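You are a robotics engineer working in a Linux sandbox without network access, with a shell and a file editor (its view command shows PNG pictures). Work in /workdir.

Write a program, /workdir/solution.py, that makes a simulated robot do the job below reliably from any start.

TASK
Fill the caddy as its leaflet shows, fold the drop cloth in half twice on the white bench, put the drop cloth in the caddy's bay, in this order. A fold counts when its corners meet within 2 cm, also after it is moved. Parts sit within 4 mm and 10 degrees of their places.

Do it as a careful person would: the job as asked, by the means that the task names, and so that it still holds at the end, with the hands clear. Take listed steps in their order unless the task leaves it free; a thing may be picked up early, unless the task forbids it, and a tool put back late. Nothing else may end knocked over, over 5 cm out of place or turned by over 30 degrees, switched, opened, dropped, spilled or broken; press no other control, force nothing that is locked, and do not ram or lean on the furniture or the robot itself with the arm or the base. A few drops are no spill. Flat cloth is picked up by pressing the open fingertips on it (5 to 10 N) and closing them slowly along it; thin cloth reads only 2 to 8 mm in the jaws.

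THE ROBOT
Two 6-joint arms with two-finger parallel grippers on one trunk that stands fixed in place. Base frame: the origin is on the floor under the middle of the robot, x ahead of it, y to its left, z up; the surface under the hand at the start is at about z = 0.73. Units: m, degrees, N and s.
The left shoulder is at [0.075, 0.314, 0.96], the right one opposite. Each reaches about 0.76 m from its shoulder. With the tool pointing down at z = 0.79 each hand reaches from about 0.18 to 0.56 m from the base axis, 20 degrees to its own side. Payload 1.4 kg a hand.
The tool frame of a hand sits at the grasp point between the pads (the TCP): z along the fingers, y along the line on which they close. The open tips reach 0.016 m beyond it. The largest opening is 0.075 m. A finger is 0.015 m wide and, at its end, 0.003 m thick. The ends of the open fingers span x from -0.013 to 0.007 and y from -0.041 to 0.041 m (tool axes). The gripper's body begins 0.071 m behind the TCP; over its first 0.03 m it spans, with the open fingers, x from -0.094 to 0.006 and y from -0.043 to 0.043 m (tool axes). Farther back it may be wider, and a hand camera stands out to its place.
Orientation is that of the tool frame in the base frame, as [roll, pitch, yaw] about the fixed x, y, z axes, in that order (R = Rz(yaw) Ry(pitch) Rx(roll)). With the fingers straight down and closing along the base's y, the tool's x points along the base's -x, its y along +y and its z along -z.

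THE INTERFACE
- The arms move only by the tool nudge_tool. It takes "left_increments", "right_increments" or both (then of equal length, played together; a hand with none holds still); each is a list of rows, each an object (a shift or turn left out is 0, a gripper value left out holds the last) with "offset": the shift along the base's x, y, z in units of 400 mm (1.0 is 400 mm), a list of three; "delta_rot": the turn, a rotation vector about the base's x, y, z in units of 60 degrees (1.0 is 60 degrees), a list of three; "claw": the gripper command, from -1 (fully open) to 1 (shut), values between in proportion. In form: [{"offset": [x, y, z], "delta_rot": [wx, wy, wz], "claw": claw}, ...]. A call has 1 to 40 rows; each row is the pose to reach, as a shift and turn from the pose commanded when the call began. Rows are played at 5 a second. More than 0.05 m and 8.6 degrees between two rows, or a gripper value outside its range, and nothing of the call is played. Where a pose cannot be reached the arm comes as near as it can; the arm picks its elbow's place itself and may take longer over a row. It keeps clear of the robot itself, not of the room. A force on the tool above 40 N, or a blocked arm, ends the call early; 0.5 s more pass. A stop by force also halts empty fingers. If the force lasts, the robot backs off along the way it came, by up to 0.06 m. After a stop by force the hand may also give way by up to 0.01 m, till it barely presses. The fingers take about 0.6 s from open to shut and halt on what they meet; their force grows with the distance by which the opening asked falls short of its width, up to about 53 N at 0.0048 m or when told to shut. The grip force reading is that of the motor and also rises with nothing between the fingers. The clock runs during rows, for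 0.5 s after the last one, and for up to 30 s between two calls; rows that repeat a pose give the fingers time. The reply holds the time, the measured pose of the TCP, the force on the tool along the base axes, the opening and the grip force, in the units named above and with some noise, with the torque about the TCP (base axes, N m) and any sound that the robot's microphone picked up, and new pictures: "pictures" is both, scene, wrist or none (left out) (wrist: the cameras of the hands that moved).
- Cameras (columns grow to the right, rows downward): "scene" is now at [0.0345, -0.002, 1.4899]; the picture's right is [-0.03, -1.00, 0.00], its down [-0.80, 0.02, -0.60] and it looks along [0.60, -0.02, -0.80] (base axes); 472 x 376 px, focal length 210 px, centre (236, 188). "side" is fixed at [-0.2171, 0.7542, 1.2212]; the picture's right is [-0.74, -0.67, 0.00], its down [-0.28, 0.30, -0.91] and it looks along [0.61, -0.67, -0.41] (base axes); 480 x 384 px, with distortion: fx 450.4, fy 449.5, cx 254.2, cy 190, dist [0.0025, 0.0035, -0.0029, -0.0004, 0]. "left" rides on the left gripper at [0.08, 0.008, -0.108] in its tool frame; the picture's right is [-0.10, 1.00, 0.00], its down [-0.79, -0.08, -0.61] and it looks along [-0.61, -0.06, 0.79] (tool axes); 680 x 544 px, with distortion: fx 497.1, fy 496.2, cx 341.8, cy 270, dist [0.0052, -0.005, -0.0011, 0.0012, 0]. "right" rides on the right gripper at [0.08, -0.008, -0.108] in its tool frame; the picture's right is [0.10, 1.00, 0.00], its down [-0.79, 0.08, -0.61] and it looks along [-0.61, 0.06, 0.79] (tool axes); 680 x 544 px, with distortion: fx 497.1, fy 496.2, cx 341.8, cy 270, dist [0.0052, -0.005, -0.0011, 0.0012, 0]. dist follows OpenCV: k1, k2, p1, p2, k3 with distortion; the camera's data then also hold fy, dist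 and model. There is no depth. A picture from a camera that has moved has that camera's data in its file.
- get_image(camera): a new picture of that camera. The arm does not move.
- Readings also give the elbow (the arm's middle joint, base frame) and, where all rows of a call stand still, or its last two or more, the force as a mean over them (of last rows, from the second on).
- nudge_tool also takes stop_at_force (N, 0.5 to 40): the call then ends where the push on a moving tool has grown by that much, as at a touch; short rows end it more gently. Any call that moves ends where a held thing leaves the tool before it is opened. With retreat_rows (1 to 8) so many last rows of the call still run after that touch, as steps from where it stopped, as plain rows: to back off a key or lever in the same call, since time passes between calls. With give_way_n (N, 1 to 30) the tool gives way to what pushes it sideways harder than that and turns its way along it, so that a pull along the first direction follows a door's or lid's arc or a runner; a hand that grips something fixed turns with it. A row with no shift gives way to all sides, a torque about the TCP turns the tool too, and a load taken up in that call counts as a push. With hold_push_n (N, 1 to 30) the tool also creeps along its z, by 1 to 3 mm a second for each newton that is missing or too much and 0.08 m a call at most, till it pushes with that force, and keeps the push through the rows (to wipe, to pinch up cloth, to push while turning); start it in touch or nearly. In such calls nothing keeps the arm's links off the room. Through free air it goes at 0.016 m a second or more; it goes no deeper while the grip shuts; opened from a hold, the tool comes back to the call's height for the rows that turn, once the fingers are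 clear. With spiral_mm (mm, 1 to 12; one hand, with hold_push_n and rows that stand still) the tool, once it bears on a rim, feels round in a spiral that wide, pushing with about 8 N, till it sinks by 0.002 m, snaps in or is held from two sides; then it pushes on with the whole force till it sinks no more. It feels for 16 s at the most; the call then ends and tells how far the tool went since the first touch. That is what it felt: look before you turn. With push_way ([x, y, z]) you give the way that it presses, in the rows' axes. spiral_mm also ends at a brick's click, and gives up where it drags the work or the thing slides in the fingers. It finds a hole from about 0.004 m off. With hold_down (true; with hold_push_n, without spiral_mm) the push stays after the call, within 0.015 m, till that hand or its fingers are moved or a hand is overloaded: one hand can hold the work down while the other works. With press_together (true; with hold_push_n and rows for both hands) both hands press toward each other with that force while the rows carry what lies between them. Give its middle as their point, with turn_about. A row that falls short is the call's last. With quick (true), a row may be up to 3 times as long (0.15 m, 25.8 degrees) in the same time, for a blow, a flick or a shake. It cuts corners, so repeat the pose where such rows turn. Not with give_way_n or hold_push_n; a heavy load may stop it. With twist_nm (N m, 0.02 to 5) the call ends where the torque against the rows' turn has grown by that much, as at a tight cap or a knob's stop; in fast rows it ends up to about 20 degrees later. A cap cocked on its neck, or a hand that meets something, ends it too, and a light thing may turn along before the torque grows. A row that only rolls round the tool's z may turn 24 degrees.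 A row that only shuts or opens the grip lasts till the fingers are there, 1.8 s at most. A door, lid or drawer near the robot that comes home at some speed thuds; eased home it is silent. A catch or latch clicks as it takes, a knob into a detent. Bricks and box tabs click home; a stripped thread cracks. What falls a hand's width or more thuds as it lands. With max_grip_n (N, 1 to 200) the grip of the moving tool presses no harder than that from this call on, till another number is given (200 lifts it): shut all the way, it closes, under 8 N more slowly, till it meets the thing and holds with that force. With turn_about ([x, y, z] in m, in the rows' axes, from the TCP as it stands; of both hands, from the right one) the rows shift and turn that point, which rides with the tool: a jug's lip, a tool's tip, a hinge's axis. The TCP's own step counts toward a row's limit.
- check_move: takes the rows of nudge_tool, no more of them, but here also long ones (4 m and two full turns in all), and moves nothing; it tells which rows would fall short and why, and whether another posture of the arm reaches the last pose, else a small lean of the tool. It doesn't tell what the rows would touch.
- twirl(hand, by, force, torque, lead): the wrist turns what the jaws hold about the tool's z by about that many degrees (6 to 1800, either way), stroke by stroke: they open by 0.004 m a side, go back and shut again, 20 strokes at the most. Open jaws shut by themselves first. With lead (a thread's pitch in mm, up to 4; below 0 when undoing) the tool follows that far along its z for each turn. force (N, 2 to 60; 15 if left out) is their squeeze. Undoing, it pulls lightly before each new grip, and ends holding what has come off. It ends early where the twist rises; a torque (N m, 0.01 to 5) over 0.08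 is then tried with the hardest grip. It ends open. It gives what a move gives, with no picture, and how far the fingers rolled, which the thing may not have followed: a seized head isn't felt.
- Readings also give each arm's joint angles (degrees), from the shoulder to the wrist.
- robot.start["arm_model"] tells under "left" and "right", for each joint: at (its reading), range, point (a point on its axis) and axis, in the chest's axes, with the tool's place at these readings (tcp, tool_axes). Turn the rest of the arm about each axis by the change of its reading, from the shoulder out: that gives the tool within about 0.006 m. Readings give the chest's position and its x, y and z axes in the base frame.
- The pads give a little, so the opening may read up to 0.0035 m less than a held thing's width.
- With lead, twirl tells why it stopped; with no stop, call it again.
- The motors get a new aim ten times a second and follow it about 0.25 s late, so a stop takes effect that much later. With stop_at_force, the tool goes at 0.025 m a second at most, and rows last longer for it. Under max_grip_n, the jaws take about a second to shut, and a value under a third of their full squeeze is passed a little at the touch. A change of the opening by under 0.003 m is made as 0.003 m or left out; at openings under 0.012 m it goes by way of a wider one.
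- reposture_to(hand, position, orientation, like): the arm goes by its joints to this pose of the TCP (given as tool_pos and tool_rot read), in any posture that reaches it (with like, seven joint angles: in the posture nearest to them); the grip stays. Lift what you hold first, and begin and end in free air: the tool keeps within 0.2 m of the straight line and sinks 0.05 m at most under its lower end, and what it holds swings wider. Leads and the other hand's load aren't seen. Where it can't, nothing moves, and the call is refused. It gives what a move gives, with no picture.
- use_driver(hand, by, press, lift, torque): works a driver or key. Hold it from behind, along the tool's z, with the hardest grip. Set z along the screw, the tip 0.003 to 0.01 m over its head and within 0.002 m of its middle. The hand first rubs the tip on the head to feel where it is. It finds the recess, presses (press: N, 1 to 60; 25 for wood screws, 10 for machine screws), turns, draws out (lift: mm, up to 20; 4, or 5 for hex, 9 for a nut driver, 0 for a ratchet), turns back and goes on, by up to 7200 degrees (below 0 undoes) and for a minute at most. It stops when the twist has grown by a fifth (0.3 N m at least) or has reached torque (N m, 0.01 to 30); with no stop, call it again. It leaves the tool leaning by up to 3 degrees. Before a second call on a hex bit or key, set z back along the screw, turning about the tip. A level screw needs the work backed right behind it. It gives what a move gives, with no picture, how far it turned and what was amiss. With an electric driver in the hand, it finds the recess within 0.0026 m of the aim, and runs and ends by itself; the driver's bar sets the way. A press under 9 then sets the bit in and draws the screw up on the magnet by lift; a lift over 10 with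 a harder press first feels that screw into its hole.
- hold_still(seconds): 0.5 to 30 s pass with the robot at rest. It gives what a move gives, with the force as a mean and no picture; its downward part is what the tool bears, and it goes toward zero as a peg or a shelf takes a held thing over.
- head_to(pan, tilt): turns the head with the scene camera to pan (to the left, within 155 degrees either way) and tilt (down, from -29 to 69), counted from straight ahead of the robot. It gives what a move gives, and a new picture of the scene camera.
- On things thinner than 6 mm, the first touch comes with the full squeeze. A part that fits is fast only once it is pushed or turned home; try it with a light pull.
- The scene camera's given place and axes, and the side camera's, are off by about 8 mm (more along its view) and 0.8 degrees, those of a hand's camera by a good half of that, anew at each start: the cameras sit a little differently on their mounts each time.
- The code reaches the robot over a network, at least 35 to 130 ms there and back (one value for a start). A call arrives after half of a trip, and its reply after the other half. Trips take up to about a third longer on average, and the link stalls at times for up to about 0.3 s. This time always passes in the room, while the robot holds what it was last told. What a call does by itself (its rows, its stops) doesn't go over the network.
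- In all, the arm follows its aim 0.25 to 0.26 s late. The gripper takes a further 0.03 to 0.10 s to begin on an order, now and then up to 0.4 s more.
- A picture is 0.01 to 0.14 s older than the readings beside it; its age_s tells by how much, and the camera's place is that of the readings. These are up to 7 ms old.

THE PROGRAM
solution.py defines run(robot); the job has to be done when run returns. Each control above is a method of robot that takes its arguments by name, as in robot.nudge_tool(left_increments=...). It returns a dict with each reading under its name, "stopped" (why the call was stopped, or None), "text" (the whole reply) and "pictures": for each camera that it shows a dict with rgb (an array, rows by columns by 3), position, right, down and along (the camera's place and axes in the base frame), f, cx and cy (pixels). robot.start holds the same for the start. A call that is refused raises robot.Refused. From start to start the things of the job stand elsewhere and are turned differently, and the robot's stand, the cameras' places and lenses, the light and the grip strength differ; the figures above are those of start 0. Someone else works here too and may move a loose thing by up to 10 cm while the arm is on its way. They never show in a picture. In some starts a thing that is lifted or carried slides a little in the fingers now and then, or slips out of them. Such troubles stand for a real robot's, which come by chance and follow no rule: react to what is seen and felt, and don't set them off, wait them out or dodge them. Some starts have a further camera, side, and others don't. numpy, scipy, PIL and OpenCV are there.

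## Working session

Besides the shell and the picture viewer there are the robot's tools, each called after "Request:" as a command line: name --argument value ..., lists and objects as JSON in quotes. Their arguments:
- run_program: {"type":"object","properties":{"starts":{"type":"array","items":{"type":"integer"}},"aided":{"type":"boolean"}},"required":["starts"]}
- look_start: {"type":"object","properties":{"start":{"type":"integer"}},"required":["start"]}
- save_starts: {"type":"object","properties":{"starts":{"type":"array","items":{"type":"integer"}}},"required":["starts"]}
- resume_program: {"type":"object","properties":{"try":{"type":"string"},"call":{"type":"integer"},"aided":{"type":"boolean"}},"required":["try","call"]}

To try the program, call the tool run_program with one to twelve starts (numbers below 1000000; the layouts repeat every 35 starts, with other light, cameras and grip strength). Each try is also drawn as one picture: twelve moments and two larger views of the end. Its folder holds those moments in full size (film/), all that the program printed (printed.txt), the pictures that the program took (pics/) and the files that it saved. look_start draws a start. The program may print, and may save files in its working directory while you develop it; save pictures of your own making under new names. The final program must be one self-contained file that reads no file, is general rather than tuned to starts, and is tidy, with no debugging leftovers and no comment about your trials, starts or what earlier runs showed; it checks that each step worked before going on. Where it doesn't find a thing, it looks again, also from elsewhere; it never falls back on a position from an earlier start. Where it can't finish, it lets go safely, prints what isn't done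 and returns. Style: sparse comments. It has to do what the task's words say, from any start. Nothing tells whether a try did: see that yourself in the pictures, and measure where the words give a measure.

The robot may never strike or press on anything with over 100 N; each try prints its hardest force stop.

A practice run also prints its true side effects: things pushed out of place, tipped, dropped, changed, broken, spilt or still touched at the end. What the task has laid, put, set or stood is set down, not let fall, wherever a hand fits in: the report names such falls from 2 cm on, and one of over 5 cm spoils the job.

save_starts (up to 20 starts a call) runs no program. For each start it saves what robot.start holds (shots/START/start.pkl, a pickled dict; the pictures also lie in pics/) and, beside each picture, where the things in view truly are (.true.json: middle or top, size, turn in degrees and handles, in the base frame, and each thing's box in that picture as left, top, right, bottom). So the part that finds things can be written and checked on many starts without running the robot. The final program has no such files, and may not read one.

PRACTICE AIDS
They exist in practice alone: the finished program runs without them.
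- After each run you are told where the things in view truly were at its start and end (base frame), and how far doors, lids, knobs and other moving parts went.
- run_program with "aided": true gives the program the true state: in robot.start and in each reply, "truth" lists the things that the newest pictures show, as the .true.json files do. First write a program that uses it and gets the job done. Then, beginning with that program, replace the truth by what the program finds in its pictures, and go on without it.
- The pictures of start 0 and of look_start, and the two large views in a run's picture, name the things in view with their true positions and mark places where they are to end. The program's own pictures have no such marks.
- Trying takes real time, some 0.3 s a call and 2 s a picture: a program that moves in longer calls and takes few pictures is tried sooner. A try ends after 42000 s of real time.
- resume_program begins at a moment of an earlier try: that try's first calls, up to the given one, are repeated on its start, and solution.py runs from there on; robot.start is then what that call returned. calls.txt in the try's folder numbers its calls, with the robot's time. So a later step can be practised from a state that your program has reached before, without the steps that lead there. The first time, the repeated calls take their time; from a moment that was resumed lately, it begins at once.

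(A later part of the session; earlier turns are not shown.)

Request:
run_program --starts '[0,4,6,9,10,11,14,16,17,18]' --aided true

```text
start 0: the program ran to its end; ended at 685 s after 298 calls; force stops 3, the hardest at 40 N; side effects: none; picture: runs/035_start0/film.png
truly, at the start (base frame, m): paint caddy middle [0.477, -0.334, 0.748], turned 174.0 degrees; red paint pot middle [0.37, 0.204, 0.746], turned 5.0 degrees; yellow paint pot middle [0.491, 0.382, 0.764], turned -98.0 degrees; green paint pot middle [0.624, 0.397, 0.752], turned -158.0 degrees; blue paint pot middle [0.409, 0.296, 0.764], turned 72.0 degrees; white paint pot middle [0.642, 0.271, 0.752], turned -72.0 degrees; black paint pot middle [0.273, 0.393, 0.752], turned -167.0 degrees; stencil brush middle [0.566, 0.363, 0.791], turned -94.0 degrees; stencil brush middle [0.562, 0.311, 0.791], turned -94.0 degrees; stencil brush middle [0.558, 0.259, 0.791], turned -94.0 degrees; drop cloth middle [0.495, 0.08, 0.731], its own corners [[0.296, 0.226, 0.731], [0.297, -0.068, 0.731], [0.693, -0.066, 0.731], [0.693, 0.225, 0.731]], 99% lying open; white bench top [0.595, -0.17, 0.73], turned -90.0 degrees; caddy's bay top [0.471, -0.388, 0.736], turned 174.0 degrees; brown project board middle [0.457, 0.318, 0.745], turned -94.0 degrees
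truly, at the end (base frame, m): paint caddy middle [0.477, -0.334, 0.748], turned 174.0 degrees; red paint pot middle [0.564, -0.235, 0.758], turned -39.0 degrees; yellow paint pot middle [0.512, -0.229, 0.758], turned -179.0 degrees; green paint pot middle [0.459, -0.224, 0.758], turned 172.0 degrees; blue paint pot middle [0.57, -0.185, 0.758], turned -28.0 degrees; white paint pot middle [0.642, 0.271, 0.752], turned -72.0 degrees; black paint pot middle [0.464, -0.172, 0.758], turned 43.0 degrees; stencil brush middle [0.566, 0.363, 0.791], turned -94.0 degrees; stencil brush middle [0.562, 0.311, 0.791], turned -94.0 degrees; stencil brush middle [0.558, 0.258, 0.791], turned -95.0 degrees; drop cloth middle [0.485, -0.371, 0.748], its own corners [[0.403, -0.303, 0.737], [0.4, -0.302, 0.743], [0.392, -0.303, 0.743], [0.395, -0.305, 0.739]], 23% lying open; white bench top [0.595, -0.17, 0.73], turned -90.0 degrees; caddy's bay top [0.471, -0.388, 0.736], turned 174.0 degrees
FILL Trouble('not in the caddy: the white pot')

start 4: the program ran to its end; ended at 1394 s after 451 calls; force stops 0; side effects: none; picture: runs/035_start4/film.png
truly, at the start (base frame, m): paint caddy middle [0.398, -0.36, 0.748], turned -153.0 degrees; red paint pot middle [0.535, 0.333, 0.752], turned 75.0 degrees; yellow paint pot middle [0.27, 0.401, 0.752], turned 2.0 degrees; green paint pot middle [0.279, 0.333, 0.764], turned 177.0 degrees; blue paint pot middle [0.203, 0.309, 0.764], turned -104.0 degrees; white paint pot middle [0.294, 0.187, 0.746], turned -6.0 degrees; black paint pot middle [0.481, 0.147, 0.746], turned 8.0 degrees; stencil brush middle [0.45, 0.336, 0.791], turned -98.0 degrees; stencil brush middle [0.443, 0.285, 0.791], turned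 -98.0 degrees; stencil brush middle [0.436, 0.233, 0.791], turned -98.0 degrees; drop cloth middle [0.406, 0.027, 0.731], its own corners [[0.209, 0.178, 0.731], [0.205, -0.117, 0.731], [0.601, -0.123, 0.731], [0.607, 0.167, 0.731]], 100% lying open; white bench top [0.495, -0.22, 0.73], turned -90.0 degrees; caddy's bay top [0.423, -0.409, 0.736], turned -153.0 degrees; brown project board middle [0.339, 0.299, 0.745], turned -98.0 degrees; paint caddy leaflet middle [0.718, 0.006, 0.863], turned -90.0 degrees
truly, at the end (base frame, m): paint caddy middle [0.398, -0.36, 0.748], turned -153.0 degrees; red paint pot middle [0.417, -0.23, 0.758], turned 56.0 degrees; yellow paint pot middle [0.37, -0.254, 0.758], turned 154.0 degrees; green paint pot middle [0.323, -0.278, 0.758], turned -21.0 degrees; blue paint pot middle [0.393, -0.183, 0.758], turned -141.0 degrees; white paint pot middle [0.348, -0.208, 0.758], turned 61.0 degrees; black paint pot middle [0.299, -0.231, 0.758], turned -93.0 degrees; stencil brush middle [0.281, -0.312, 0.785], turned -126.0 degrees; stencil brush middle [0.263, -0.279, 0.785], turned 160.0 degrees; stencil brush middle [0.455, 0.244, 0.791], turned -83.0 degrees; drop cloth middle [0.414, -0.442, 0.744], its own corners [[0.523, -0.439, 0.737], [0.533, -0.444, 0.742], [0.532, -0.436, 0.74], [0.527, -0.433, 0.739]], 24% lying open; white bench top [0.495, -0.22, 0.73], turned -90.0 degrees; caddy's bay top [0.423, -0.409, 0.736], turned -153.0 degrees; brown project board middle [0.35, 0.301, 0.745], turned -95.0 degrees
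FILL Trouble('brush 3 was not found')

start 6: the program ran to its end; ended at 901 s after 365 calls; force stops 0; side effects: none; picture: runs/035_start6/film.png
truly, at the start (base frame, m): paint caddy middle [0.516, -0.459, 0.748], turned -179.0 degrees; red paint pot middle [0.415, 0.311, 0.764], turned 32.0 degrees; yellow paint pot middle [0.267, 0.342, 0.752], turned 85.0 degrees; green paint pot middle [0.601, 0.346, 0.752], turned 9.0 degrees; blue paint pot middle [0.332, 0.358, 0.752], turned 160.0 degrees; white paint pot middle [0.623, 0.158, 0.752], turned -1.0 degrees; black paint pot middle [0.503, 0.158, 0.752], turned -47.0 degrees; stencil brush middle [0.55, 0.302, 0.791], turned -90.0 degrees; stencil brush middle [0.55, 0.25, 0.791], turned -90.0 degrees; stencil brush middle [0.55, 0.198, 0.791], turned -90.0 degrees; drop cloth middle [0.495, -0.02, 0.731], its own corners [[0.295, 0.127, 0.731], [0.297, -0.168, 0.731], [0.693, -0.166, 0.731], [0.693, 0.125, 0.731]], 99% lying open; white bench top [0.595, -0.27, 0.73], turned -90.0 degrees; caddy's bay top [0.517, -0.514, 0.736], turned -179.0 degrees; brown project board middle [0.445, 0.25, 0.745], turned -90.0 degrees
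truly, at the end (base frame, m): paint caddy middle [0.516, -0.459, 0.748], turned -179.0 degrees; red paint pot middle [0.591, -0.351, 0.758], turned -6.0 degrees; yellow paint pot middle [0.538, -0.351, 0.758], turned -139.0 degrees; green paint pot middle [0.485, -0.351, 0.758], turned -24.0 degrees; blue paint pot middle [0.591, -0.299, 0.758], turned -7.0 degrees; white paint pot middle [0.538, -0.298, 0.758], turned -79.0 degrees; black paint pot middle [0.485, -0.301, 0.758], turned -98.0 degrees; stencil brush middle [0.43, -0.368, 0.785], turned 168.0 degrees; stencil brush middle [0.431, -0.326, 0.785], turned 161.0 degrees; stencil brush middle [0.431, -0.288, 0.785], turned 161.0 degrees; drop cloth middle [0.481, -0.041, 0.734], its own corners [[0.524, 0.12, 0.732], [0.314, -0.045, 0.733], [0.32, -0.045, 0.731], [0.549, 0.108, 0.731]], 47% lying open; white bench top [0.595, -0.27, 0.73], turned -90.0 degrees; caddy's bay top [0.517, -0.514, 0.736], turned -179.0 degrees
[3, 4] Trouble('the fingers hold only the upper layer of the cloth')

start 9: the program ran to its end; ended at 813 s after 330 calls; force stops 0; side effects: none; picture: runs/035_start9/film.png
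truly, at the start (base frame, m): paint caddy middle [0.49, -0.295, 0.748], turned -86.0 degrees; red paint pot middle [0.347, 0.365, 0.752], turned 75.0 degrees; yellow paint pot middle [0.593, 0.386, 0.752], turned -2.0 degrees; green paint pot middle [0.468, 0.301, 0.764], turned -62.0 degrees; blue paint pot middle [0.326, 0.205, 0.764], turned -33.0 degrees; white paint pot middle [0.629, 0.299, 0.752], turned -100.0 degrees; black paint pot middle [0.463, 0.361, 0.752], turned 148.0 degrees; stencil brush middle [0.55, 0.302, 0.791], turned -90.0 degrees; stencil brush middle [0.55, 0.25, 0.791], turned -90.0 degrees; stencil brush middle [0.55, 0.198, 0.791], turned -90.0 degrees; drop cloth middle [0.462, -0.002, 0.731], its own corners [[0.263, 0.145, 0.731], [0.264, -0.15, 0.731], [0.66, -0.148, 0.731], [0.66, 0.142, 0.731]], 99% lying open; white bench top [0.595, -0.27, 0.73], turned -90.0 degrees; caddy's bay top [0.544, -0.291, 0.736], turned -86.0 degrees; brown project board middle [0.445, 0.25, 0.745], turned -90.0 degrees
truly, at the end (base frame, m): paint caddy middle [0.49, -0.295, 0.748], turned -86.0 degrees; red paint pot middle [0.377, -0.226, 0.758], turned -64.0 degrees; yellow paint pot middle [0.381, -0.278, 0.758], turned -118.0 degrees; green paint pot middle [0.384, -0.332, 0.758], turned -171.0 degrees; blue paint pot middle [0.327, -0.23, 0.758], turned -143.0 degrees; white paint pot middle [0.329, -0.282, 0.758], turned 164.0 degrees; black paint pot middle [0.332, -0.335, 0.758], turned 27.0 degrees; stencil brush middle [0.4, -0.384, 0.785], turned -142.0 degrees; stencil brush middle [0.362, -0.387, 0.785], turned -170.0 degrees; stencil brush middle [0.324, -0.39, 0.785], turned 130.0 degrees; drop cloth middle [0.455, -0.027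, 0.733], its own corners [[0.547, 0.112, 0.733], [0.297, 0.018, 0.733], [0.288, 0.008, 0.732], [0.565, 0.104, 0.731]], 49% lying open; white bench top [0.595, -0.27, 0.73], turned -90.0 degrees; caddy's bay top [0.544, -0.291, 0.736], turned -86.0 degrees
[3, 4] Trouble('the fingers hold only the upper layer of the cloth')

start 10: the program ran to its end; ended at 1017 s after 402 calls; force stops 0; side effects: none; picture: runs/035_start10/film.png
truly, at the start (base frame, m): paint caddy middle [0.422, -0.251, 0.748], turned -87.0 degrees; red paint pot middle [0.428, 0.433, 0.752], turned -69.0 degrees; yellow paint pot middle [0.332, 0.404, 0.752], turned 116.0 degrees; green paint pot middle [0.455, 0.204, 0.764], turned -52.0 degrees; blue paint pot middle [0.587, 0.3, 0.752], turned 168.0 degrees; white paint pot middle [0.597, 0.213, 0.745], turned 92.0 degrees; black paint pot middle [0.214, 0.221, 0.745], turned -87.0 degrees; stencil brush middle [0.509, 0.325, 0.791], turned -90.0 degrees; stencil brush middle [0.509, 0.273, 0.791], turned -90.0 degrees; stencil brush middle [0.51, 0.221, 0.791], turned -90.0 degrees; drop cloth middle [0.456, 0.039, 0.731], its own corners [[0.262, 0.194, 0.732], [0.252, -0.101, 0.731], [0.648, -0.114, 0.731], [0.661, 0.171, 0.734]], 100% lying open; caddy's bay top [0.477, -0.248, 0.736], turned -87.0 degrees; brown project board middle [0.404, 0.273, 0.745], turned -90.0 degrees
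truly, at the end (base frame, m): paint caddy middle [0.422, -0.251, 0.748], turned -87.0 degrees; red paint pot middle [0.312, -0.182, 0.758], turned 131.0 degrees; yellow paint pot middle [0.313, -0.234, 0.758], turned -39.0 degrees; green paint pot middle [0.317, -0.287, 0.758], turned -48.0 degrees; blue paint pot middle [0.258, -0.185, 0.758], turned 131.0 degrees; white paint pot middle [0.262, -0.237, 0.758], turned 69.0 degrees; black paint pot middle [0.265, -0.29, 0.758], turned 24.0 degrees; stencil brush middle [0.334, -0.34, 0.785], turned -141.0 degrees; stencil brush middle [0.293, -0.343, 0.785], turned 107.0 degrees; stencil brush middle [0.256, -0.345, 0.785], turned 70.0 degrees; drop cloth middle [0.461, -0.22, 0.742], its own corners [[0.407, -0.321, 0.737], [0.4, -0.319, 0.743], [0.407, -0.325, 0.741], [0.409, -0.323, 0.739]], 25% lying open; white bench top [0.545, -0.22, 0.73], turned -90.0 degrees; caddy's bay top [0.477, -0.248, 0.736], turned -87.0 degrees

start 11: the program ran to its end; ended at 897 s after 388 calls; force stops 0; side effects: none; picture: runs/035_start11/film.png
truly, at the start (base frame, m): paint caddy middle [0.437, -0.338, 0.748], turned -78.0 degrees; red paint pot middle [0.442, 0.268, 0.764], turned 62.0 degrees; yellow paint pot middle [0.423, 0.156, 0.746], turned -5.0 degrees; green paint pot middle [0.475, 0.429, 0.752], turned -92.0 degrees; blue paint pot middle [0.338, 0.417, 0.752], turned -1.0 degrees; white paint pot middle [0.218, 0.236, 0.752], turned -126.0 degrees; black paint pot middle [0.591, 0.325, 0.752], turned 175.0 degrees; stencil brush middle [0.501, 0.327, 0.791], turned -98.0 degrees; stencil brush middle [0.494, 0.276, 0.791], turned -98.0 degrees; stencil brush middle [0.486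, 0.225, 0.791], turned -98.0 degrees; drop cloth middle [0.445, 0.03, 0.731], its own corners [[0.245, 0.177, 0.731], [0.247, -0.118, 0.731], [0.643, -0.116, 0.731], [0.643, 0.175, 0.731]], 99% lying open; white bench top [0.545, -0.22, 0.73], turned -90.0 degrees; caddy's bay top [0.49, -0.326, 0.736], turned -78.0 degrees; brown project board middle [0.39, 0.291, 0.745], turned -98.0 degrees
truly, at the end (base frame, m): paint caddy middle [0.437, -0.338, 0.748], turned -78.0 degrees; red paint pot middle [0.316, -0.287, 0.758], turned -54.0 degrees; yellow paint pot middle [0.328, -0.338, 0.758], turned -108.0 degrees; green paint pot middle [0.338, -0.391, 0.758], turned 137.0 degrees; blue paint pot middle [0.264, -0.298, 0.758], turned 137.0 degrees; white paint pot middle [0.276, -0.35, 0.758], turned 163.0 degrees; black paint pot middle [0.288, -0.402, 0.758], turned 34.0 degrees; stencil brush middle [0.362, -0.44, 0.785], turned -140.0 degrees; stencil brush middle [0.325, -0.449, 0.785], turned 171.0 degrees; stencil brush middle [0.288, -0.457, 0.785], turned 173.0 degrees; drop cloth middle [0.425, -0.039, 0.733], its own corners [[0.47, 0.121, 0.732], [0.26, -0.044, 0.734], [0.263, -0.046, 0.732], [0.488, 0.113, 0.731]], 47% lying open; white bench top [0.545, -0.22, 0.73], turned -90.0 degrees; caddy's bay top [0.49, -0.326, 0.736], turned -78.0 degrees
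[3, 4] Trouble('the fingers hold only the upper layer of the cloth')

start 14: the program ran to its end; ended at 811 s after 332 calls; force stops 0; side effects: none; picture: runs/035_start14/film.png
truly, at the start (base frame, m): paint caddy middle [0.502, -0.366, 0.748], turned -96.0 degrees; red paint pot middle [0.338, 0.191, 0.764], turned -164.0 degrees; yellow paint pot middle [0.357, 0.375, 0.752], turned -160.0 degrees; green paint pot middle [0.474, 0.369, 0.745], turned -177.0 degrees; blue paint pot middle [0.278, 0.241, 0.752], turned 84.0 degrees; white paint pot middle [0.271, 0.317, 0.752], turned 160.0 degrees; black paint pot middle [0.643, 0.275, 0.752], turned -2.0 degrees; stencil brush middle [0.55, 0.302, 0.791], turned -90.0 degrees; stencil brush middle [0.55, 0.25, 0.791], turned -90.0 degrees; stencil brush middle [0.55, 0.198, 0.791], turned -90.0 degrees; drop cloth middle [0.495, -0.02, 0.731], its own corners [[0.295, 0.127, 0.731], [0.297, -0.168, 0.731], [0.693, -0.166, 0.731], [0.693, 0.125, 0.731]], 99% lying open; white bench top [0.595, -0.27, 0.73], turned -90.0 degrees; caddy's bay top [0.557, -0.371, 0.736], turned -96.0 degrees; brown project board middle [0.445, 0.25, 0.745], turned -90.0 degrees
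truly, at the end (base frame, m): paint caddy middle [0.502, -0.366, 0.748], turned -96.0 degrees; red paint pot middle [0.404, -0.281, 0.758], turned 96.0 degrees; yellow paint pot middle [0.399, -0.332, 0.758], turned 63.0 degrees; green paint pot middle [0.392, -0.386, 0.758], turned 3.0 degrees; blue paint pot middle [0.351, -0.275, 0.758], turned 55.0 degrees; white paint pot middle [0.346, -0.328, 0.758], turned -11.0 degrees; black paint pot middle [0.342, -0.38, 0.758], turned -110.0 degrees; stencil brush middle [0.4, -0.44, 0.785], turned -140.0 degrees; stencil brush middle [0.365, -0.44, 0.785], turned -172.0 degrees; stencil brush middle [0.366, -0.412, 0.761], turned 99.0 degrees; drop cloth middle [0.49, -0.047, 0.732], its own corners [[0.557, 0.116, 0.732], [0.312, -0.049, 0.733], [0.318, -0.047, 0.731], [0.574, 0.106, 0.731]], 51% lying open; white bench top [0.595, -0.27, 0.73], turned -90.0 degrees; caddy's bay top [0.557, -0.371, 0.736], turned -96.0 degrees
FILL Trouble('not in the caddy: brush 3')
[3, 4] Trouble('the right hand cannot reach')

start 16: the program ran to its end; ended at 722 s after 244 calls; force stops 0; side effects: kit brush1 on the floor; picture: runs/035_start16/film.png
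truly, at the start (base frame, m): paint caddy middle [0.483, -0.393, 0.748], turned 79.0 degrees; red paint pot middle [0.581, 0.352, 0.752], turned 19.0 degrees; yellow paint pot middle [0.272, 0.334, 0.752], turned 32.0 degrees; green paint pot middle [0.412, 0.368, 0.752], turned 144.0 degrees; blue paint pot middle [0.596, 0.193, 0.752], turned -18.0 degrees; white paint pot middle [0.401, 0.254, 0.764], turned 37.0 degrees; black paint pot middle [0.237, 0.202, 0.764], turned -17.0 degrees; stencil brush middle [0.474, 0.279, 0.791], turned -95.0 degrees; stencil brush middle [0.47, 0.227, 0.791], turned -95.0 degrees; stencil brush middle [0.466, 0.176, 0.791], turned -95.0 degrees; drop cloth middle [0.445, -0.02, 0.731], its own corners [[0.245, 0.127, 0.731], [0.247, -0.168, 0.731], [0.643, -0.166, 0.731], [0.643, 0.125, 0.731]], 99% lying open; white bench top [0.545, -0.27, 0.73], turned -90.0 degrees; caddy's bay top [0.429, -0.383, 0.736], turned 79.0 degrees; brown project board middle [0.365, 0.236, 0.745], turned -95.0 degrees
truly, at the end (base frame, m): paint caddy middle [0.483, -0.393, 0.748], turned 79.0 degrees; red paint pot middle [0.574, -0.488, 0.758], turned -119.0 degrees; yellow paint pot middle [0.584, -0.436, 0.758], turned -140.0 degrees; green paint pot middle [0.594, -0.384, 0.758], turned 26.0 degrees; blue paint pot middle [0.625, -0.498, 0.758], turned -147.0 degrees; white paint pot middle [0.634, -0.446, 0.758], turned -53.0 degrees; black paint pot middle [0.645, -0.395, 0.758], turned -117.0 degrees; stencil brush middle [0.592, -0.329, 0.785], turned 156.0 degrees; stencil brush middle [-0.631, -0.312, 0.094], turned -159.0 degrees; stencil brush middle [0.466, 0.176, 0.791], turned -95.0 degrees; drop cloth middle [0.445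, -0.02, 0.731], its own corners [[0.245, 0.127, 0.731], [0.247, -0.168, 0.731], [0.643, -0.166, 0.731], [0.643, 0.125, 0.731]], 99% lying open; white bench top [0.545, -0.27, 0.73], turned -90.0 degrees; caddy's bay top [0.429, -0.383, 0.736], turned 79.0 degrees
FILL Trouble('there is no place for brush 2')
[2, 3, 4] Trouble('no free way for the right hand')

start 17: the program ran to its end; ended at 826 s after 346 calls; force stops 0; side effects: none; picture: runs/035_start17/film.png
truly, at the start (base frame, m): paint caddy middle [0.485, -0.325, 0.748], turned -153.0 degrees; red paint pot middle [0.426, 0.425, 0.752], turned 138.0 degrees; yellow paint pot middle [0.266, 0.445, 0.752], turned -163.0 degrees; green paint pot middle [0.596, 0.43, 0.752], turned 36.0 degrees; blue paint pot middle [0.357, 0.198, 0.746], turned 9.0 degrees; white paint pot middle [0.33, 0.456, 0.752], turned 84.0 degrees; black paint pot middle [0.27, 0.189, 0.752], turned -83.0 degrees; stencil brush middle [0.572, 0.388, 0.791], turned -87.0 degrees; stencil brush middle [0.575, 0.336, 0.791], turned -87.0 degrees; stencil brush middle [0.578, 0.284, 0.791], turned -87.0 degrees; drop cloth middle [0.495, 0.08, 0.731], its own corners [[0.295, 0.227, 0.731], [0.297, -0.068, 0.731], [0.693, -0.066, 0.731], [0.693, 0.225, 0.731]], 99% lying open; white bench top [0.595, -0.17, 0.73], turned -90.0 degrees; caddy's bay top [0.511, -0.374, 0.736], turned -153.0 degrees; brown project board middle [0.47, 0.329, 0.745], turned -87.0 degrees
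truly, at the end (base frame, m): paint caddy middle [0.485, -0.325, 0.748], turned -153.0 degrees; red paint pot middle [0.505, -0.195, 0.758], turned 109.0 degrees; yellow paint pot middle [0.457, -0.219, 0.758], turned 97.0 degrees; green paint pot middle [0.409, -0.243, 0.758], turned -97.0 degrees; blue paint pot middle [0.48, -0.148, 0.758], turned -126.0 degrees; white paint pot middle [0.433, -0.173, 0.758], turned -42.0 degrees; black paint pot middle [0.386, -0.197, 0.758], turned -133.0 degrees; stencil brush middle [0.367, -0.278, 0.785], turned -129.0 degrees; stencil brush middle [0.349, -0.245, 0.785], turned -170.0 degrees; stencil brush middle [0.332, -0.212, 0.785], turned -166.0 degrees; drop cloth middle [0.502, 0.054, 0.732], its own corners [[0.571, 0.216, 0.733], [0.324, 0.05, 0.734], [0.328, 0.046, 0.731], [0.575, 0.212, 0.731]], 52% lying open; white bench top [0.595, -0.17, 0.73], turned -90.0 degrees; caddy's bay top [0.511, -0.374, 0.736], turned -153.0 degrees
[3, 4] Trouble('the right hand cannot reach')

start 18: the program ran to its end; ended at 583 s after 264 calls; force stops 8, the hardest at 52 N; side effects: none; picture: runs/035_start18/film.png
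truly, at the start (base frame, m): paint caddy middle [0.55, -0.425, 0.748], turned 172.0 degrees; red paint pot middle [0.39, 0.203, 0.752], turned -174.0 degrees; yellow paint pot middle [0.358, 0.411, 0.745], turned -4.0 degrees; green paint pot middle [0.613, 0.23, 0.752], turned 85.0 degrees; blue paint pot middle [0.571, 0.407, 0.752], turned -103.0 degrees; white paint pot middle [0.479, 0.429, 0.752], turned -103.0 degrees; black paint pot middle [0.508, 0.265, 0.764], turned 114.0 degrees; stencil brush middle [0.55, 0.352, 0.791], turned -90.0 degrees; stencil brush middle [0.55, 0.3, 0.791], turned -90.0 degrees; stencil brush middle [0.55, 0.248, 0.791], turned -90.0 degrees; drop cloth middle [0.495, 0.03, 0.731], its own corners [[0.295, 0.177, 0.731], [0.297, -0.118, 0.731], [0.693, -0.116, 0.731], [0.693, 0.175, 0.731]], 99% lying open; white bench top [0.595, -0.22, 0.73], turned -90.0 degrees; caddy's bay top [0.542, -0.479, 0.736], turned 172.0 degrees; brown project board middle [0.445, 0.3, 0.745], turned -90.0 degrees
truly, at the end (base frame, m): paint caddy middle [0.55, -0.425, 0.748], turned 172.0 degrees; red paint pot middle [0.641, -0.33, 0.758], turned 157.0 degrees; yellow paint pot middle [0.584, -0.322, 0.764], turned -117.0 degrees; green paint pot middle [0.613, 0.23, 0.752], turned 85.0 degrees; blue paint pot middle [0.571, 0.407, 0.752], turned -103.0 degrees; white paint pot middle [0.479, 0.429, 0.752], turned -103.0 degrees; black paint pot middle [0.514, 0.343, 0.764], turned 113.0 degrees; stencil brush middle [0.55, 0.352, 0.791], turned -90.0 degrees; stencil brush middle [0.55, 0.3, 0.791], turned -90.0 degrees; stencil brush middle [0.55, 0.248, 0.791], turned -90.0 degrees; drop cloth middle [0.542, -0.006, 0.734], its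 own corners [[0.497, 0.153, 0.731], [0.397, -0.079, 0.733], [0.401, -0.1, 0.733], [0.542, 0.161, 0.731]], 49% lying open; white bench top [0.595, -0.22, 0.73], turned -90.0 degrees; caddy's bay top [0.542, -0.479, 0.736], turned 172.0 degrees
FILL Trouble('the yellow pot was not found')
[3, 4] Trouble('the fingers hold only the upper layer of the cloth')
```

```bash
cd /workdir; for s in 0 4 6 9 10 11 14 17 18; do echo "== $s"; sed -n '/^FILLED/,$p' runs/035_start$s/log.txt | grep -E "FILLED|SITE|STATE 8|located|pinched|corners|BAY|bench|Trouble:|follow|^real" | cut -c1-190; done
```

```text
== 0
FILLED real 1316 sim 418 5
   follow Sheet [-10.   3. -35.] 0.90 0.89
   >> 151 t428 located Sheet [ 0.4928  0.087  -0.011 ] share 0.88 [[3.7,-0.9],[1.2,1.4],[-2.8,1.4],[-4.2,-3.0]] 
   GAPS SITE 0.420 0.130 -55 cost 4.27
   >> 195 t481 pinched w [2.2,2.4] moved [[14,1],[17,-5],[-21,-5],[-19,3]]
   STATE 8 [260, 2, 21, 0, -10, 1, 15, 8]
   >> 207 t510 located Half [ 0.4405  0.1302 -1.0512] share 0.87 [[3.4,2.9],[3.3,0.2],[9.0,-2.0],[5.1,1.9]] xo,e [3.7,-1.6]
   GAPS SITE 0.340 -0.045 -7 cost 1.05
   >> 243 t575 pinched w [3.0,0.0] moved [[1,-20],[-24,16],[-25,17],[2,-20]]
   >> 251 t585 pinched w [3.0,1.9] moved [[9,-1],[31,-5],[26,-6],[8,0]]
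   STATE 8 [157, 2, 1, 31, 7, -42, -1, -14]
   >> 264 t610 bench  w [36.5,23.8] 14 [[0,9,-3],[2,-2,3],[-3,-4,2],[0,-3,-2]] z 1
   >> 273 t622 located Quarter [ 0.3529 -0.0582  0.0379] share 0.77 [[-2.3,17.4],[0.2,6.3],[-4.9,3.5],[-1.8,5.4]] 15
   >> 281 t644 corners 0 w [3.2,4.6] 24 [[22,14,-22],[26,-7,-27],[31,-7,-31],[33,6,-22]]
   follow Caddy [ 14.  -1. -17.] 0.33 0.33
   >> 295 t679 BAY 13 [[77,-78,7],[80,-79,13],[88,-77,13],[85,-75,9]]
   >> 297 t682 located Quarter [ 0.4474 -0.2782  4.9397] share 0.60 [[9.0,-45.2],[7.4,-47.9],[6.5,-56.0],[9.1,-53.5]] 13
real 3016 sim 685
== 4
FILLED real 3450 sim 1145 8
   follow Sheet [  3.  13. -52.] 0.78 0.78
   >> 323 t1152 located Sheet [ 0.4006  0.0289 -0.0636] share 0.94 [[6.5,-1.2],[3.2,-2.6],[-0.4,3.2],[1.3,-3.6]] 
   GAPS SITE 0.330 0.100 -45 cost 1.63
   >> 351 t1192 pinched w [2.2,2.2] moved [[19,1],[23,-1],[-20,-4],[-19,6]]
   STATE 8 [255, -3, 10, 4, -12, 2, 15, 6]
   >> 363 t1221 located Half [ 0.3458  0.1073 -0.8554] share 0.87 [[3.9,-1.5],[7.4,-5.2],[12.9,-3.4],[8.8,-0.5]] xo,e [5.2,1.4]
   GAPS SITE 0.355 -0.015 -15 cost 0.97
   >> 397 t1278 pinched w [3.5,2.1] moved [[5,-15],[-1,21],[-2,18],[4,-13]]
   STATE 8 [158, -2, 11, 21, 7, -30, 16, -18]
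   >> 410 t1303 bench  w [36.0,24.0] 14 [[3,9,-3],[-4,-1,2],[0,-4,1],[2,-3,-2]] z 1
   >> 419 t1314 located Quarter [ 0.3605 -0.0162 -0.2733] share 0.93 [[8.4,11.1],[3.3,-0.7],[8.2,-3.5],[9.9,-2.0]] 15
   >> 427 t1330 corners 0 w [3.0,3.8] 19 [[33,7,-9],[30,-7,-22],[39,-5,-16],[38,0,-9]]
   >> 433 t1345 corners 0.008 w [3.0,4.8] 21 [[41,8,-14],[36,-5,-30],[47,-4,-22],[43,2,-17]]
   follow Caddy [16.  0.  0.] 0.33 0.33
   >> 448 t1387 BAY 13 [[-77,74,7],[-84,83,12],[-87,75,10],[-84,70,9]]
   >> 450 t1392 located Quarter [ 0.5341 -0.4536  2.3532] share 0.83 [[14.4,-5.7],[3.8,-9.2],[10.2,-14.2],[15.8,-12.8]] 13
real 5543 sim 1394
== 6
FILLED real 2363 sim 753 9
   follow Sheet [7. 0. 0.] 0.68 0.70
   >> 281 t766 located Sheet [ 0.497  -0.0215  0.0101] share 0.95 [[1.1,1.9],[0.0,1.3],[-3.0,-0.8],[0.0,-4.2]] 
   GAPS SITE 0.405 0.040 -50 cost 2.23
   >> 315 t809 pinched w [2.0,2.0] moved [[19,1],[18,-2],[-20,-1],[-23,6]]
   STATE 8 [264, -2, 8, 3, -25, 0, 16, 8]
   >> 327 t839 located Half [ 0.4153  0.0453 -0.9135] share 0.89 [[3.3,1.5],[5.1,-1.1],[12.8,5.6],[26.0,8.0]] xo,e [15.2,6.6]
   GAPS SITE 0.355 0.000 -15 cost 0.95
   >> 357 t882 pinched w [2.0,2.8] moved [[6,-17],[7,15],[3,12],[9,-12]]
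<run_path>.Trouble: the fingers hold only the upper layer of the cloth
real 3065 sim 901
== 9
FILLED real 2199 sim 692 9
   follow Sheet [-10.   3.  17.] 0.80 0.79
   >> 271 t706 located Sheet [ 0.4602 -0.0026  0.006 ] share 0.95 [[1.0,0.1],[-1.4,-0.5],[-4.4,-3.0],[-1.0,-7.4]] 
   GAPS SITE 0.390 0.070 -65 cost 3.85
   >> 287 t730 pinched w [2.2,2.2] moved [[22,1],[22,-2],[-18,-4],[-18,4]]
   STATE 8 [257, 1, 23, -5, -4, 2, 15, 10]
   >> 299 t760 located Half [ 0.4188  0.0685 -1.2411] share 0.87 [[4.8,1.1],[7.8,0.1],[12.9,-0.6],[12.4,1.6]] xo,e [6.3,-0.1]
   GAPS SITE 0.340 -0.015 -15 cost 0.80
   >> 322 t795 pinched w [2.2,1.9] moved [[-2,-16],[2,14],[3,3],[3,-2]]
<run_path>.Trouble: the fingers hold only the upper layer of the cloth
real 2779 sim 813
== 10
FILLED real 2410 sim 776 9
   follow Sheet [13. -3.  0.] 0.88 0.88
   >> 284 t790 located Sheet [ 0.4548  0.0329 -0.0442] share 0.96 [[-2.2,-1.6],[-1.0,-2.4],[-3.8,-0.3],[-1.6,-9.4]] 
   GAPS SITE 0.390 0.100 -70 cost 5.19
   >> 312 t828 pinched w [2.3,2.3] moved [[20,1],[19,-3],[-20,-6],[-21,7]]
   STATE 8 [261, 5, 26, -7, 3, -1, 14, 13]
   >> 324 t859 located Half [ 0.3887  0.1035 -1.2178] share 0.87 [[2.2,-2.2],[6.2,-4.1],[9.0,-5.2],[7.5,-2.1]] xo,e [4.1,-0.5]
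   GAPS SITE 0.340 -0.030 -15 cost 0.94
   >> 355 t904 pinched w [3.8,3.0] moved [[1,-15],[-1,17],[-2,17],[-1,-16]]
   STATE 8 [160, 4, 0, 26, 2, -28, 7, -10]
   >> 368 t934 bench  w [36.5,23.9] 17 [[0,11,-3],[-3,-5,3],[1,-6,1],[2,-1,-2]] z 1
   >> 377 t950 located Quarter [ 0.3367 -0.0305 -0.2708] share 0.92 [[2.6,12.4],[2.8,0.0],[6.3,-1.1],[7.7,1.3]] 15
   >> 385 t970 corners 0 w [3.4,4.6] 25 [[33,13,-11],[28,-8,-25],[35,-4,-22],[36,0,-14]]
   follow Caddy [ 10. -10. -17.] 0.50 0.50
   >> 399 t1009 BAY 11 [[73,-72,7],[70,-79,13],[77,-72,11],[75,-70,9]]
   >> 401 t1013 located Quarter [ 0.3891 -0.3243  6.6035] share 0.86 [[10.5,-8.1],[4.5,-3.9],[9.2,-11.9],[11.8,-10.6]] 11
real 4019 sim 1017
== 11
FILLED real 2302 sim 716 9
   follow Sheet [13.  0.  0.] 0.76 0.79
   >> 277 t730 located Sheet [0.4516 0.0355 0.0173] share 0.96 [[0.7,1.7],[0.1,0.1],[-2.9,-0.0],[-1.3,-3.4]] 
   GAPS SITE 0.360 0.050 -50 cost 1.08
   >> 328 t790 pinched w [2.0,2.0] moved [[17,0],[16,-2],[-23,-4],[-23,3]]
   STATE 8 [262, -3, 6, 6, -13, 1, 15, 11]
   >> 340 t820 located Half [ 0.3699  0.0495 -0.9184] share 0.89 [[2.1,0.9],[4.2,-3.1],[9.2,1.9],[20.7,5.7]] xo,e [11.8,4.9]
   GAPS SITE 0.340 -0.045 -7 cost 1.05
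   >> 380 t878 pinched w [2.0,1.7] moved [[0,-19],[6,16],[4,12],[-1,-13]]
<run_path>.Trouble: the fingers hold only the upper layer of the cloth
real 3257 sim 896
== 14
FILLED real 2109 sim 685 8
   follow Sheet [  0.   6. -17.] 0.93 0.93
   >> 261 t694 located Sheet [ 0.5025 -0.007   0.0311] share 0.91 [[0.9,0.5],[-0.6,-0.1],[-3.6,-2.8],[-0.1,-6.3]] 
   GAPS SITE 0.420 0.050 -50 cost 2.26
   >> 305 t748 pinched w [2.0,2.2] moved [[22,3],[16,0],[-26,-10],[-18,-3]]
   STATE 8 [262, 3, 10, 2, -25, 1, 16, 11]
   >> 317 t778 located Half [ 0.432   0.052  -0.9333] share 0.86 [[3.3,3.9],[5.6,-0.3],[10.2,6.2],[25.1,10.4]] xo,e [13.2,6.5]
   GAPS SITE 0.340 -0.045 -7 cost 1.05
<run_path>.Trouble: the right hand cannot reach
real 2727 sim 811
== 17
FILLED real 2012 sim 667 9
   follow Sheet [3. 7. 0.] 0.86 0.86
   >> 254 t682 located Sheet [0.4927 0.0895 0.0099] share 0.95 [[-1.4,-0.9],[-0.1,-1.5],[-3.1,-0.5],[-2.4,-3.9]] 
   GAPS SITE 0.420 0.140 -50 cost 4.21
   >> 312 t752 pinched w [2.1,2.1] moved [[20,2],[18,-1],[-20,-5],[-18,2]]
   STATE 8 [260, -3, 23, -2, -14, 2, 16, 11]
   >> 324 t784 located Half [ 0.4415  0.1449 -0.9748] share 0.92 [[4.0,1.0],[4.9,-2.2],[11.0,-0.2],[8.7,2.7]] xo,e [5.4,1.8]
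   GAPS SITE 0.340 0.000 -15 cost 0.80
<run_path>.Trouble: the right hand cannot reach
real 2795 sim 826
== 18
FILLED real 1204 sim 367 1
   follow Sheet [ 0. 10.  0.] 0.85 0.85
   >> 136 t376 located Sheet [0.4885 0.0366 0.0026] share 0.93 [[0.7,1.7],[0.8,1.1],[-2.2,0.5],[-0.3,-2.9]] 
   GAPS SITE 0.390 0.060 -45 cost 1.90
   >> 161 t410 pinched w [2.1,2.4] moved [[19,1],[18,-3],[-22,-4],[-23,3]]
   STATE 8 [262, -1, 8, 6, -17, 0, 15, 11]
   >> 173 t440 located Half [ 0.4164  0.0683 -0.9056] share 0.88 [[4.1,1.8],[6.1,-1.2],[16.4,2.2],[22.2,5.3]] xo,e [14.2,3.4]
   GAPS SITE 0.340 0.015 -7 cost 0.71
   >> 247 t550 pinched w [2.1,0.0] moved [[-25,-31],[17,21],[23,8],[-12,-1]]
   >> 255 t562 pinched w [2.1,1.8] moved [[10,5],[10,0],[10,-2],[9,2]]
<run_path>.Trouble: the fingers hold only the upper layer of the cloth
real 2565 sim 583
```

```bash
cd /workdir && for s in 0 18; do echo "== $s"; sed '/^FILLED/,$d' runs/035_start$s/log.txt | grep -E "MOVE|NOPLAN|TROUBLE|DROPPED|SEATED|TRY|notice|Trouble:|stop [^N]" | cut -c1-150 | tail -n 62; done
```

```text
== 0
   notice red [0.3748 0.2087 0.7447] [-0.01 -1.   -0.02] 0.32 0.18
   notice yellow [0.4962 0.3885 0.7644] [0.01 0.   1.  ] 0.48 0.33
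   notice green [0.6293 0.404  0.752 ] [ 0.01 -0.    1.  ] 0.29 0.20
   notice blue [0.4134 0.3022 0.7646] [0.02 0.01 1.  ] 0.40 0.32
   notice black [0.2773 0.3989 0.754 ] [0.01 0.   1.  ] 0.11 0.10
   notice white [0.6471 0.2776 0.7525] [ 0.01 -0.01  1.  ] 0.17 0.15
MOVE red left pitch 45 worth 0.023 [ 0.33 -0.1   0.73] t 64
   notice red [0.3746 0.2123 0.7504] [-0.01 -1.   -0.05] 0.45 0.22
   notice red [ 0.3328 -0.1002  0.7537] [0. 0. 1.] 0.43 0.20
MOVE red right pitch 30 worth 0.030 [ 0.5667 -0.2307  0.736 ] t 121
   notice red [ 0.3292 -0.102   0.7522] [0.01 0.   1.  ] 0.47 0.24
TRY red 0 1 r 0.51 aimed [-0.3  0.4] at [ 0.2  0.  -6.8] IN lag2 0.16
SEATED red [ 1.2  1.6 -1.4] [ 0.0089 -0.007   0.9999] 0.35 t 153
MOVE yellow left pitch 25 worth 0.025 [ 0.33 -0.1   0.73] t 153
   notice yellow [0.4961 0.3878 0.7649] [ 0.01 -0.    1.  ] 0.50 0.28
   notice yellow [ 0.3336 -0.1006  0.754 ] [ 0. -0.  1.] 0.46 0.26
MOVE yellow right pitch 25 worth 0.031 [ 0.5152 -0.2268  0.736 ] t 180
   notice yellow [ 0.3297 -0.1038  0.752 ] [0.01 0.01 1.  ] 0.42 0.24
TRY yellow 0 2 r 0.46 aimed [0.3 0.4] at [ 0.1 -0.2 -6.2] IN lag2 0.01
SEATED yellow [ 1.9  1.  -1.6] [0.0057 0.0009 1.    ] 0.35 t 210
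MOVE green left pitch 55 worth 0.025 [ 0.33 -0.1   0.73] t 210
   notice green [0.6293 0.4051 0.7553] [-0.01 -0.    1.  ] 0.43 0.20
   notice green [ 0.334  -0.1007  0.7534] [0.   0.01 1.  ] 0.48 0.20
MOVE green right pitch 25 worth 0.031 [ 0.4626 -0.2199  0.736 ] t 238
   notice green [ 0.3308 -0.1037  0.7519] [0.01 0.01 1.  ] 0.44 0.24
TRY green 0 1 r 0.41 aimed [ 0.7 -0.4] at [-0.5  0.8 -7.1] IN lag2 0.07
SEATED green [ 0.9  0.7 -0.6] [ 0.0073 -0.0031  1.    ] 0.40 t 267
MOVE blue left pitch 25 worth 0.021 [ 0.33 -0.1   0.73] t 267
   notice blue [0.4139 0.3017 0.7646] [ 0.01 -0.    1.  ] 0.49 0.25
   notice blue [ 0.3333 -0.0976  0.7542] [ 0.01 -0.    1.  ] 0.45 0.26
MOVE blue right pitch 30 worth 0.027 [ 0.572  -0.1802  0.736 ] t 302
   notice blue [ 0.3289 -0.0995  0.7523] [ 0.01 -0.    1.  ] 0.47 0.27
TRY blue 0 3 r 0.52 aimed [0.2 0.9] at [-1.  -0.3 -5.2] IN lag2 0.40
SEATED blue [ 1.6 -0.1 -0.7] [0.0027 0.     1.    ] 0.32 t 337
MOVE white left pitch 30 worth 0.024 [ 0.33 -0.1   0.73] t 337
   notice white [0.6488 0.2784 0.7545] [ 0.   -0.01  1.  ] 0.14 0.14
   notice white [0.6465 0.2773 0.7536] [ 0.01 -0.01  1.  ] 0.27 0.21
MOVE white left pitch 30 worth 0.025 [ 0.33 -0.1   0.73] t 347
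   notice white [0.6953 0.2745 0.7462] [ 0.98 -0.21  0.01] 0.17 0.16
NOPLAN white
MOVE black left pitch 25 worth 0.026 [ 0.33 -0.1   0.73] t 351
   notice black [0.2774 0.3993 0.7525] [0.01 0.   1.  ] 0.43 0.29
   notice black [ 0.3328 -0.0992  0.7539] [ 0.01 -0.    1.  ] 0.47 0.30
MOVE black right pitch 25 worth 0.032 [ 0.4698 -0.1655  0.736 ] t 383
   notice black [ 0.3294 -0.1018  0.752 ] [0.01 0.   1.  ] 0.43 0.30
TRY black 0 1 r 0.42 aimed [-0.4  0.2] at [-1.2 -0.2 -6.8] IN lag2 0.09
SEATED black [-0.1  0.7 -0.5] [ 0.0113 -0.0087  0.9999] 0.34 t 414
NOPLAN white
NOPLAN white
<run_path>.Trouble: not in the caddy: the white pot
== 18
   notice red [0.3836 0.2126 0.7541] [ 0.01 -0.    1.  ] 0.37 0.26
   notice yellow [0.3525 0.4214 0.745 ] [ 0.08  1.   -0.01] 0.37 0.20
   notice green [0.607  0.239  0.7524] [ 0.01 -0.    1.  ] 0.20 0.14
   notice blue [0.5658 0.4158 0.7521] [0.01 0.   1.  ] 0.36 0.27
   notice black [0.5023 0.2741 0.7645] [ 0.01 -0.    1.  ] 0.24 0.20
   notice white [0.4735 0.4384 0.752 ] [-0.    0.01  1.  ] 0.27 0.23
MOVE red right pitch 50 worth 0.026 [ 0.6318 -0.3235  0.736 ] t 63
   notice red [0.38   0.2115 0.7506] [ 0.01 -0.    1.  ] 0.44 0.21
TRY red 0 3 r 0.54 aimed [-0.8 -0.3] at [ 1.3  0.5 -5.8] IN lag2 0.03
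SEATED red [ 3.3  2.7 -1.1] [-0.0057 -0.0152  0.9999] 0.35 t 131
MOVE yellow left pitch 53 worth 0.023 [0.33  0.    0.731] t 131
   notice yellow [0.3534 0.4202 0.7473] [ 0.08  1.   -0.02] 0.39 0.15
   notice yellow [ 0.3325 -0.0019  0.7519] [0.01 0.   1.  ] 0.39 0.19
MOVE yellow right pitch 30 worth 0.030 [ 0.5794 -0.3208  0.736 ] t 161
   notice yellow [ 0.3298 -0.0043  0.7525] [0.02 0.01 1.  ] 0.48 0.25
TRY yellow 2 7 r 0.49 aimed [-0.2 -1.2] at [-0.3  2.9 -5.2] IN lag2 0.31
TRY yellow 5 2 r 0.49 aimed [-0.8  0.6] at [-2.6  3.7 -7.5] IN lag2 0.10
SEATED yellow [-11.    4.1 -15.1] [ 0.0009 -0.0014  1.    ] 0.06 t 286
SEATED yellow [ -5.5   5.2 -19.7] [-0.0077  0.0018  1.    ] 0.17 t 289
SEATED yellow [-15.5  -0.2   0.6] [-0.0118 -0.0006  0.9999] 0.17 t 292
SEATED yellow [-21.5   8.6   9.6] [-0.0015 -0.0118  0.9999] 0.15 t 297
   notice yellow [ 0.563  -0.3145  0.7629] [-0.01 -0.01  1.  ] 0.16 0.16
   notice yellow [ 0.5606 -0.3125  0.7608] [ 0.   -0.01  1.  ] 0.15 0.15
   notice yellow [ 0.5541 -0.3195  0.7757] [-0.02  0.    1.  ] 0.16 0.14
   notice yellow [ 0.5621 -0.313   0.7645] [-0.01  0.    1.  ] 0.07 0.06
   notice yellow [ 0.5485 -0.3195  0.7769] [-0.   -0.02  1.  ] 0.11 0.07
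   notice yellow [ 0.582  -0.3165  0.7676] [ 0.9  -0.43 -0.01] 0.11 0.10
   notice yellow None
   notice yellow [ 0.5739 -0.3204  0.7695] [-0.83  0.56 -0.  ] 0.08 0.07
   notice yellow None
   notice yellow None
   notice yellow None
   notice yellow None
   notice yellow None
   notice yellow None
   notice yellow None
   notice yellow None
   notice yellow None
   notice yellow None
   notice yellow None
   notice yellow None
   notice yellow None
   notice yellow None
<run_path>.Trouble: the yellow pot was not found
```

```bash
cd /workdir && cat src/h_grasp.py
```

```text
# -------------------------------------------------------------------- grasps

SPINS = radians(np.arange(0, 360, 10))


def grips(part):
    """Ways to hold the part, each as the part in the tool frame."""
    ways = []
    for pitch in np.arange(-60, 61, 5) if part.upright else np.arange(-180, 180, 7.5):
        axis = hand_frame(0, radians(pitch)).T @ UP
        spots = ((0.036, 0.002), (0.039, 0.006)) if part.is_pot else ((0.046, 0.003), (0.055, 0.003), (0.066, 0.003))
        if not part.upright:
            spots = ((0.022, 0.003), (0.022, 0.009), (0.034, 0.006)) if part.is_pot else ((0.05, 0.009), (0.066, 0.009))
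        ways += [Part(part.name, depth * UP - height * axis, axis) for height, depth in spots]
    return ways


def pitch_of(held):
    return np.arctan2(-held.axis[0], -held.axis[2])


def holding(held, target, spins, lift=0):
    """Tool poses that put the held part on the target, or above it, turned about its axis."""
    side = NORTH if abs(target.axis[2]) > 0.7 else UP
    R = frame_along(target.axis, side) @ about(UP, spins) @ frame_along(held.axis, NORTH).T
    return target.foot - R @ held.foot + lift * UP, R


def stand_off(p, R):
    """From where the open hand looks at a part and goes to grasp it."""
    return p + R @ [0.01, 0, -0.055], R


def lifted(p, R, sunk):
    """Where the hand takes a part first: straight out of a hole, and out from under the trunk."""
    return p + (0.022 + sunk) * UP + (not sunk) * 0.045 * np.maximum(-R[..., :1, 2], 0) * EAST, R


def comfort(world, arm, helds, target, gap):
    """For each grip and spin how well the arm can work at the target; negative if it cannot."""
    p, R = (np.array(a) for a in zip(*(holding(held, target, SPINS) for held in helds)))
    away = stand_off(p, R)[0]
    stations = np.array([p, lifted(p, R, target.sunk)[0], away, (p + away) / 2])
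    q = arm.joints(stations, R)
    stretch = 1 / np.maximum(sin(np.minimum(q[..., 2].min(0) + 1.33, pi / 2)), 0.1)
    room = np.minimum(0.1 * (margins(q).min((0, -1)) - 0.04), 0.012)
    room[(R[..., 2, 2] > -0.45) | (np.abs(bearing(p - arm.base)) > 1.9) | (stretch > 2.6)] = -1
    spheres, astray = hand_spheres(2 * (target.radius + gap)), ramp(-arm.side * target.foot[1], 0.1, 0.35)
    for at in stations:
        ok = room > 0
        room[ok] = np.minimum(room[ok], world.clearance(spheres, at[ok], R[ok], (target.name,)) - 0.002 - 0.008 * astray)
    for at in [*stations, *(at + rise * UP for at in stations[1:3] for rise in (0.04, 0.08))]:
        ok = room > 0
        room[ok] = np.minimum(room[ok], trunk_clearance(arm, spheres, at[ok], R[ok]) - 0.004)
    askew = np.abs(wrap(bearing(np.cross(R[..., 1], UP)) - bearing(p - arm.base)))
    worth = room + 0.032 - 0.006 * (1 + R[..., 2, 2]) - 0.002 * askew - 0.008 * stretch - 0.016 * astray
    for at, axes in arm.failures:
        worth -= 0.02 * ((norm(p - at, axis=-1) < 0.025) & (norm(R - axes, axis=(-1, -2)) < 0.5))
    return np.where(room > 0, np.maximum(worth, 0.001), -1)


def resting_places(world, part, wish, count, axis=UP):
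    """Free and flat places near the wished one, off the cloth if that can be."""
    spots = at_height(wish, 0) + grid(0.26, 0.0125)
    around = world.floor(spots[:, None] + (part.radius + 0.015 if axis[2] else part.length / 2 + 0.01) * level(np.arange(8) * pi / 4))
    spots[:, 2] = around[:, 0]
    free = world.distance(spots + 0.055 * UP, (part.name,))
    _, cloth, _, caddy = world.regions(spots)
    usable = (np.ptp(around, axis=1) < 0.0005) & (np.abs(world.sheet.local(spots)[:, 0] + 0.035) < 0.135) & ~caddy & (free > 0.035)
    cost = norm((spots - wish)[:, :2], axis=1) - 2 * np.minimum(free, 0.055) + cloth * (0.15 if part.is_pot else 0.3)
    cost[~usable] = np.inf
    for _ in range(count):
        if cost.min() < np.inf:
            spot = spots[cost.argmin()]
            cost[norm(spots - spot, axis=1) < 0.04] = np.inf
            yield Part(part.name, spot if axis[2] else spot + part.radius * UP - axis * part.length / 2, axis)


class Move(NamedTuple):
    worth: float
    arm: Arm
    held: Part
    target: Part
    spin: float


def outlook(world, arm, held, p, R):
    """How well the hand camera sees the held part's foot and the other holes from poses at a seat; 0 to 1."""
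    eye, axes = arm.eye
    holes = np.array([world.seat(name).along(DEPTH) for name in Caddy.HOLES])
    x, y, z = np.moveaxis(((holes - p[:, None] - 0.025 * UP) @ R - eye) @ axes, -1, 0)
    shown = (np.abs(x) < 0.6 * z) & (y > -0.47 * z) & (y < 0.5 * np.abs(x) - 0.13 * z) & (np.abs(x) > 0.012)
    _, y, z = (held.foot - eye) @ axes
    return ramp(y / z, -0.48, -0.33) * (0.5 + 0.5 * ramp(shown.sum(-1), 0, 3)) * (0.5 + 0.5 * ramp(pitch_of(held), 0.1, 0.2))


def move_to(world, arm, ways, target):
    """The best way to put a part on the target, or None; ways holds grips and how good each is to take."""
    moves = []
    for (held, take), puts in zip(ways, comfort(world, arm, [held for held, _ in ways], target, 0.004 if target.sunk else 0.007)
                                  if ways else ()):
        if puts.max() > 0:
            worths = (take + puts + 2 * np.minimum(take, puts)) / 4 - 0.005 * ramp(pitch_of(held), 0.4, 0.1)
            if target.sunk:
                worths -= 0.012 * (1 - outlook(world, arm, held, *holding(held, target, SPINS)))
            moves.append(Move(worths.max(), arm, held, target, SPINS[worths.argmax()]))
    return max(moves, key=lambda move: move.worth, default=None)


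def best_move(world, part, picks, stages=range(4)):
    """Where a part had best go next: its seat, between the arms, upright near one arm, or lying another way."""
    places = {1: lambda arm: resting_places(world, part, np.array([0.33, 0, 0]), 14),
              2: lambda arm: resting_places(world, part, arm.base + 0.3 * level(-0.6 * arm.side), 6),
              3: lambda arm: (place for way in (0, 0.8, -0.8, 1.6, 2.4) for place in resting_places(
                  world, part, arm.base + 0.35 * level(-0.7 * arm.side), 3, level(way * arm.side)))}
    options = []
    for stage in stages:
        for arm, ways in picks.items():
            if not stage:
                move = move_to(world, arm, [way for way in ways if abs(pitch_of(way[0]) - 0.35) < 0.55 + 0.15 * (len(ways) == 1)],
                               world.seat(part.name))
                options += [move._replace(worth=move.worth - 0.012 * (arm.side > 0))] if move else []
                continue
            for target in places[stage](arm) if ways else ():
                if norm(target.middle - part.middle) > 0.04 or target.axis @ part.axis < 0.8 or len(ways) == 1:
                    move = move_to(world, arm, ways, target)
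                    then = move and (move if stage == 2 else plan_move(world, target, range(stage)))
                    if then:
                        options.append(move._replace(worth=min(move.worth, then.worth) - 0.006))
                        if move.worth > 0.024:
                            break
        best = max(options, key=lambda move: move.worth, default=None)
        if best and (stage or best.worth > 0.026):
            break
    return best


def plan_move(world, part, stages=range(4)):
    helds = grips(part)
    picks = {arm: [way for way in zip(helds, comfort(world, arm, helds, part, 0.006).max(1)) if way[1] > 0] for arm in world.arms}
    return best_move(world, part, picks, stages)
```

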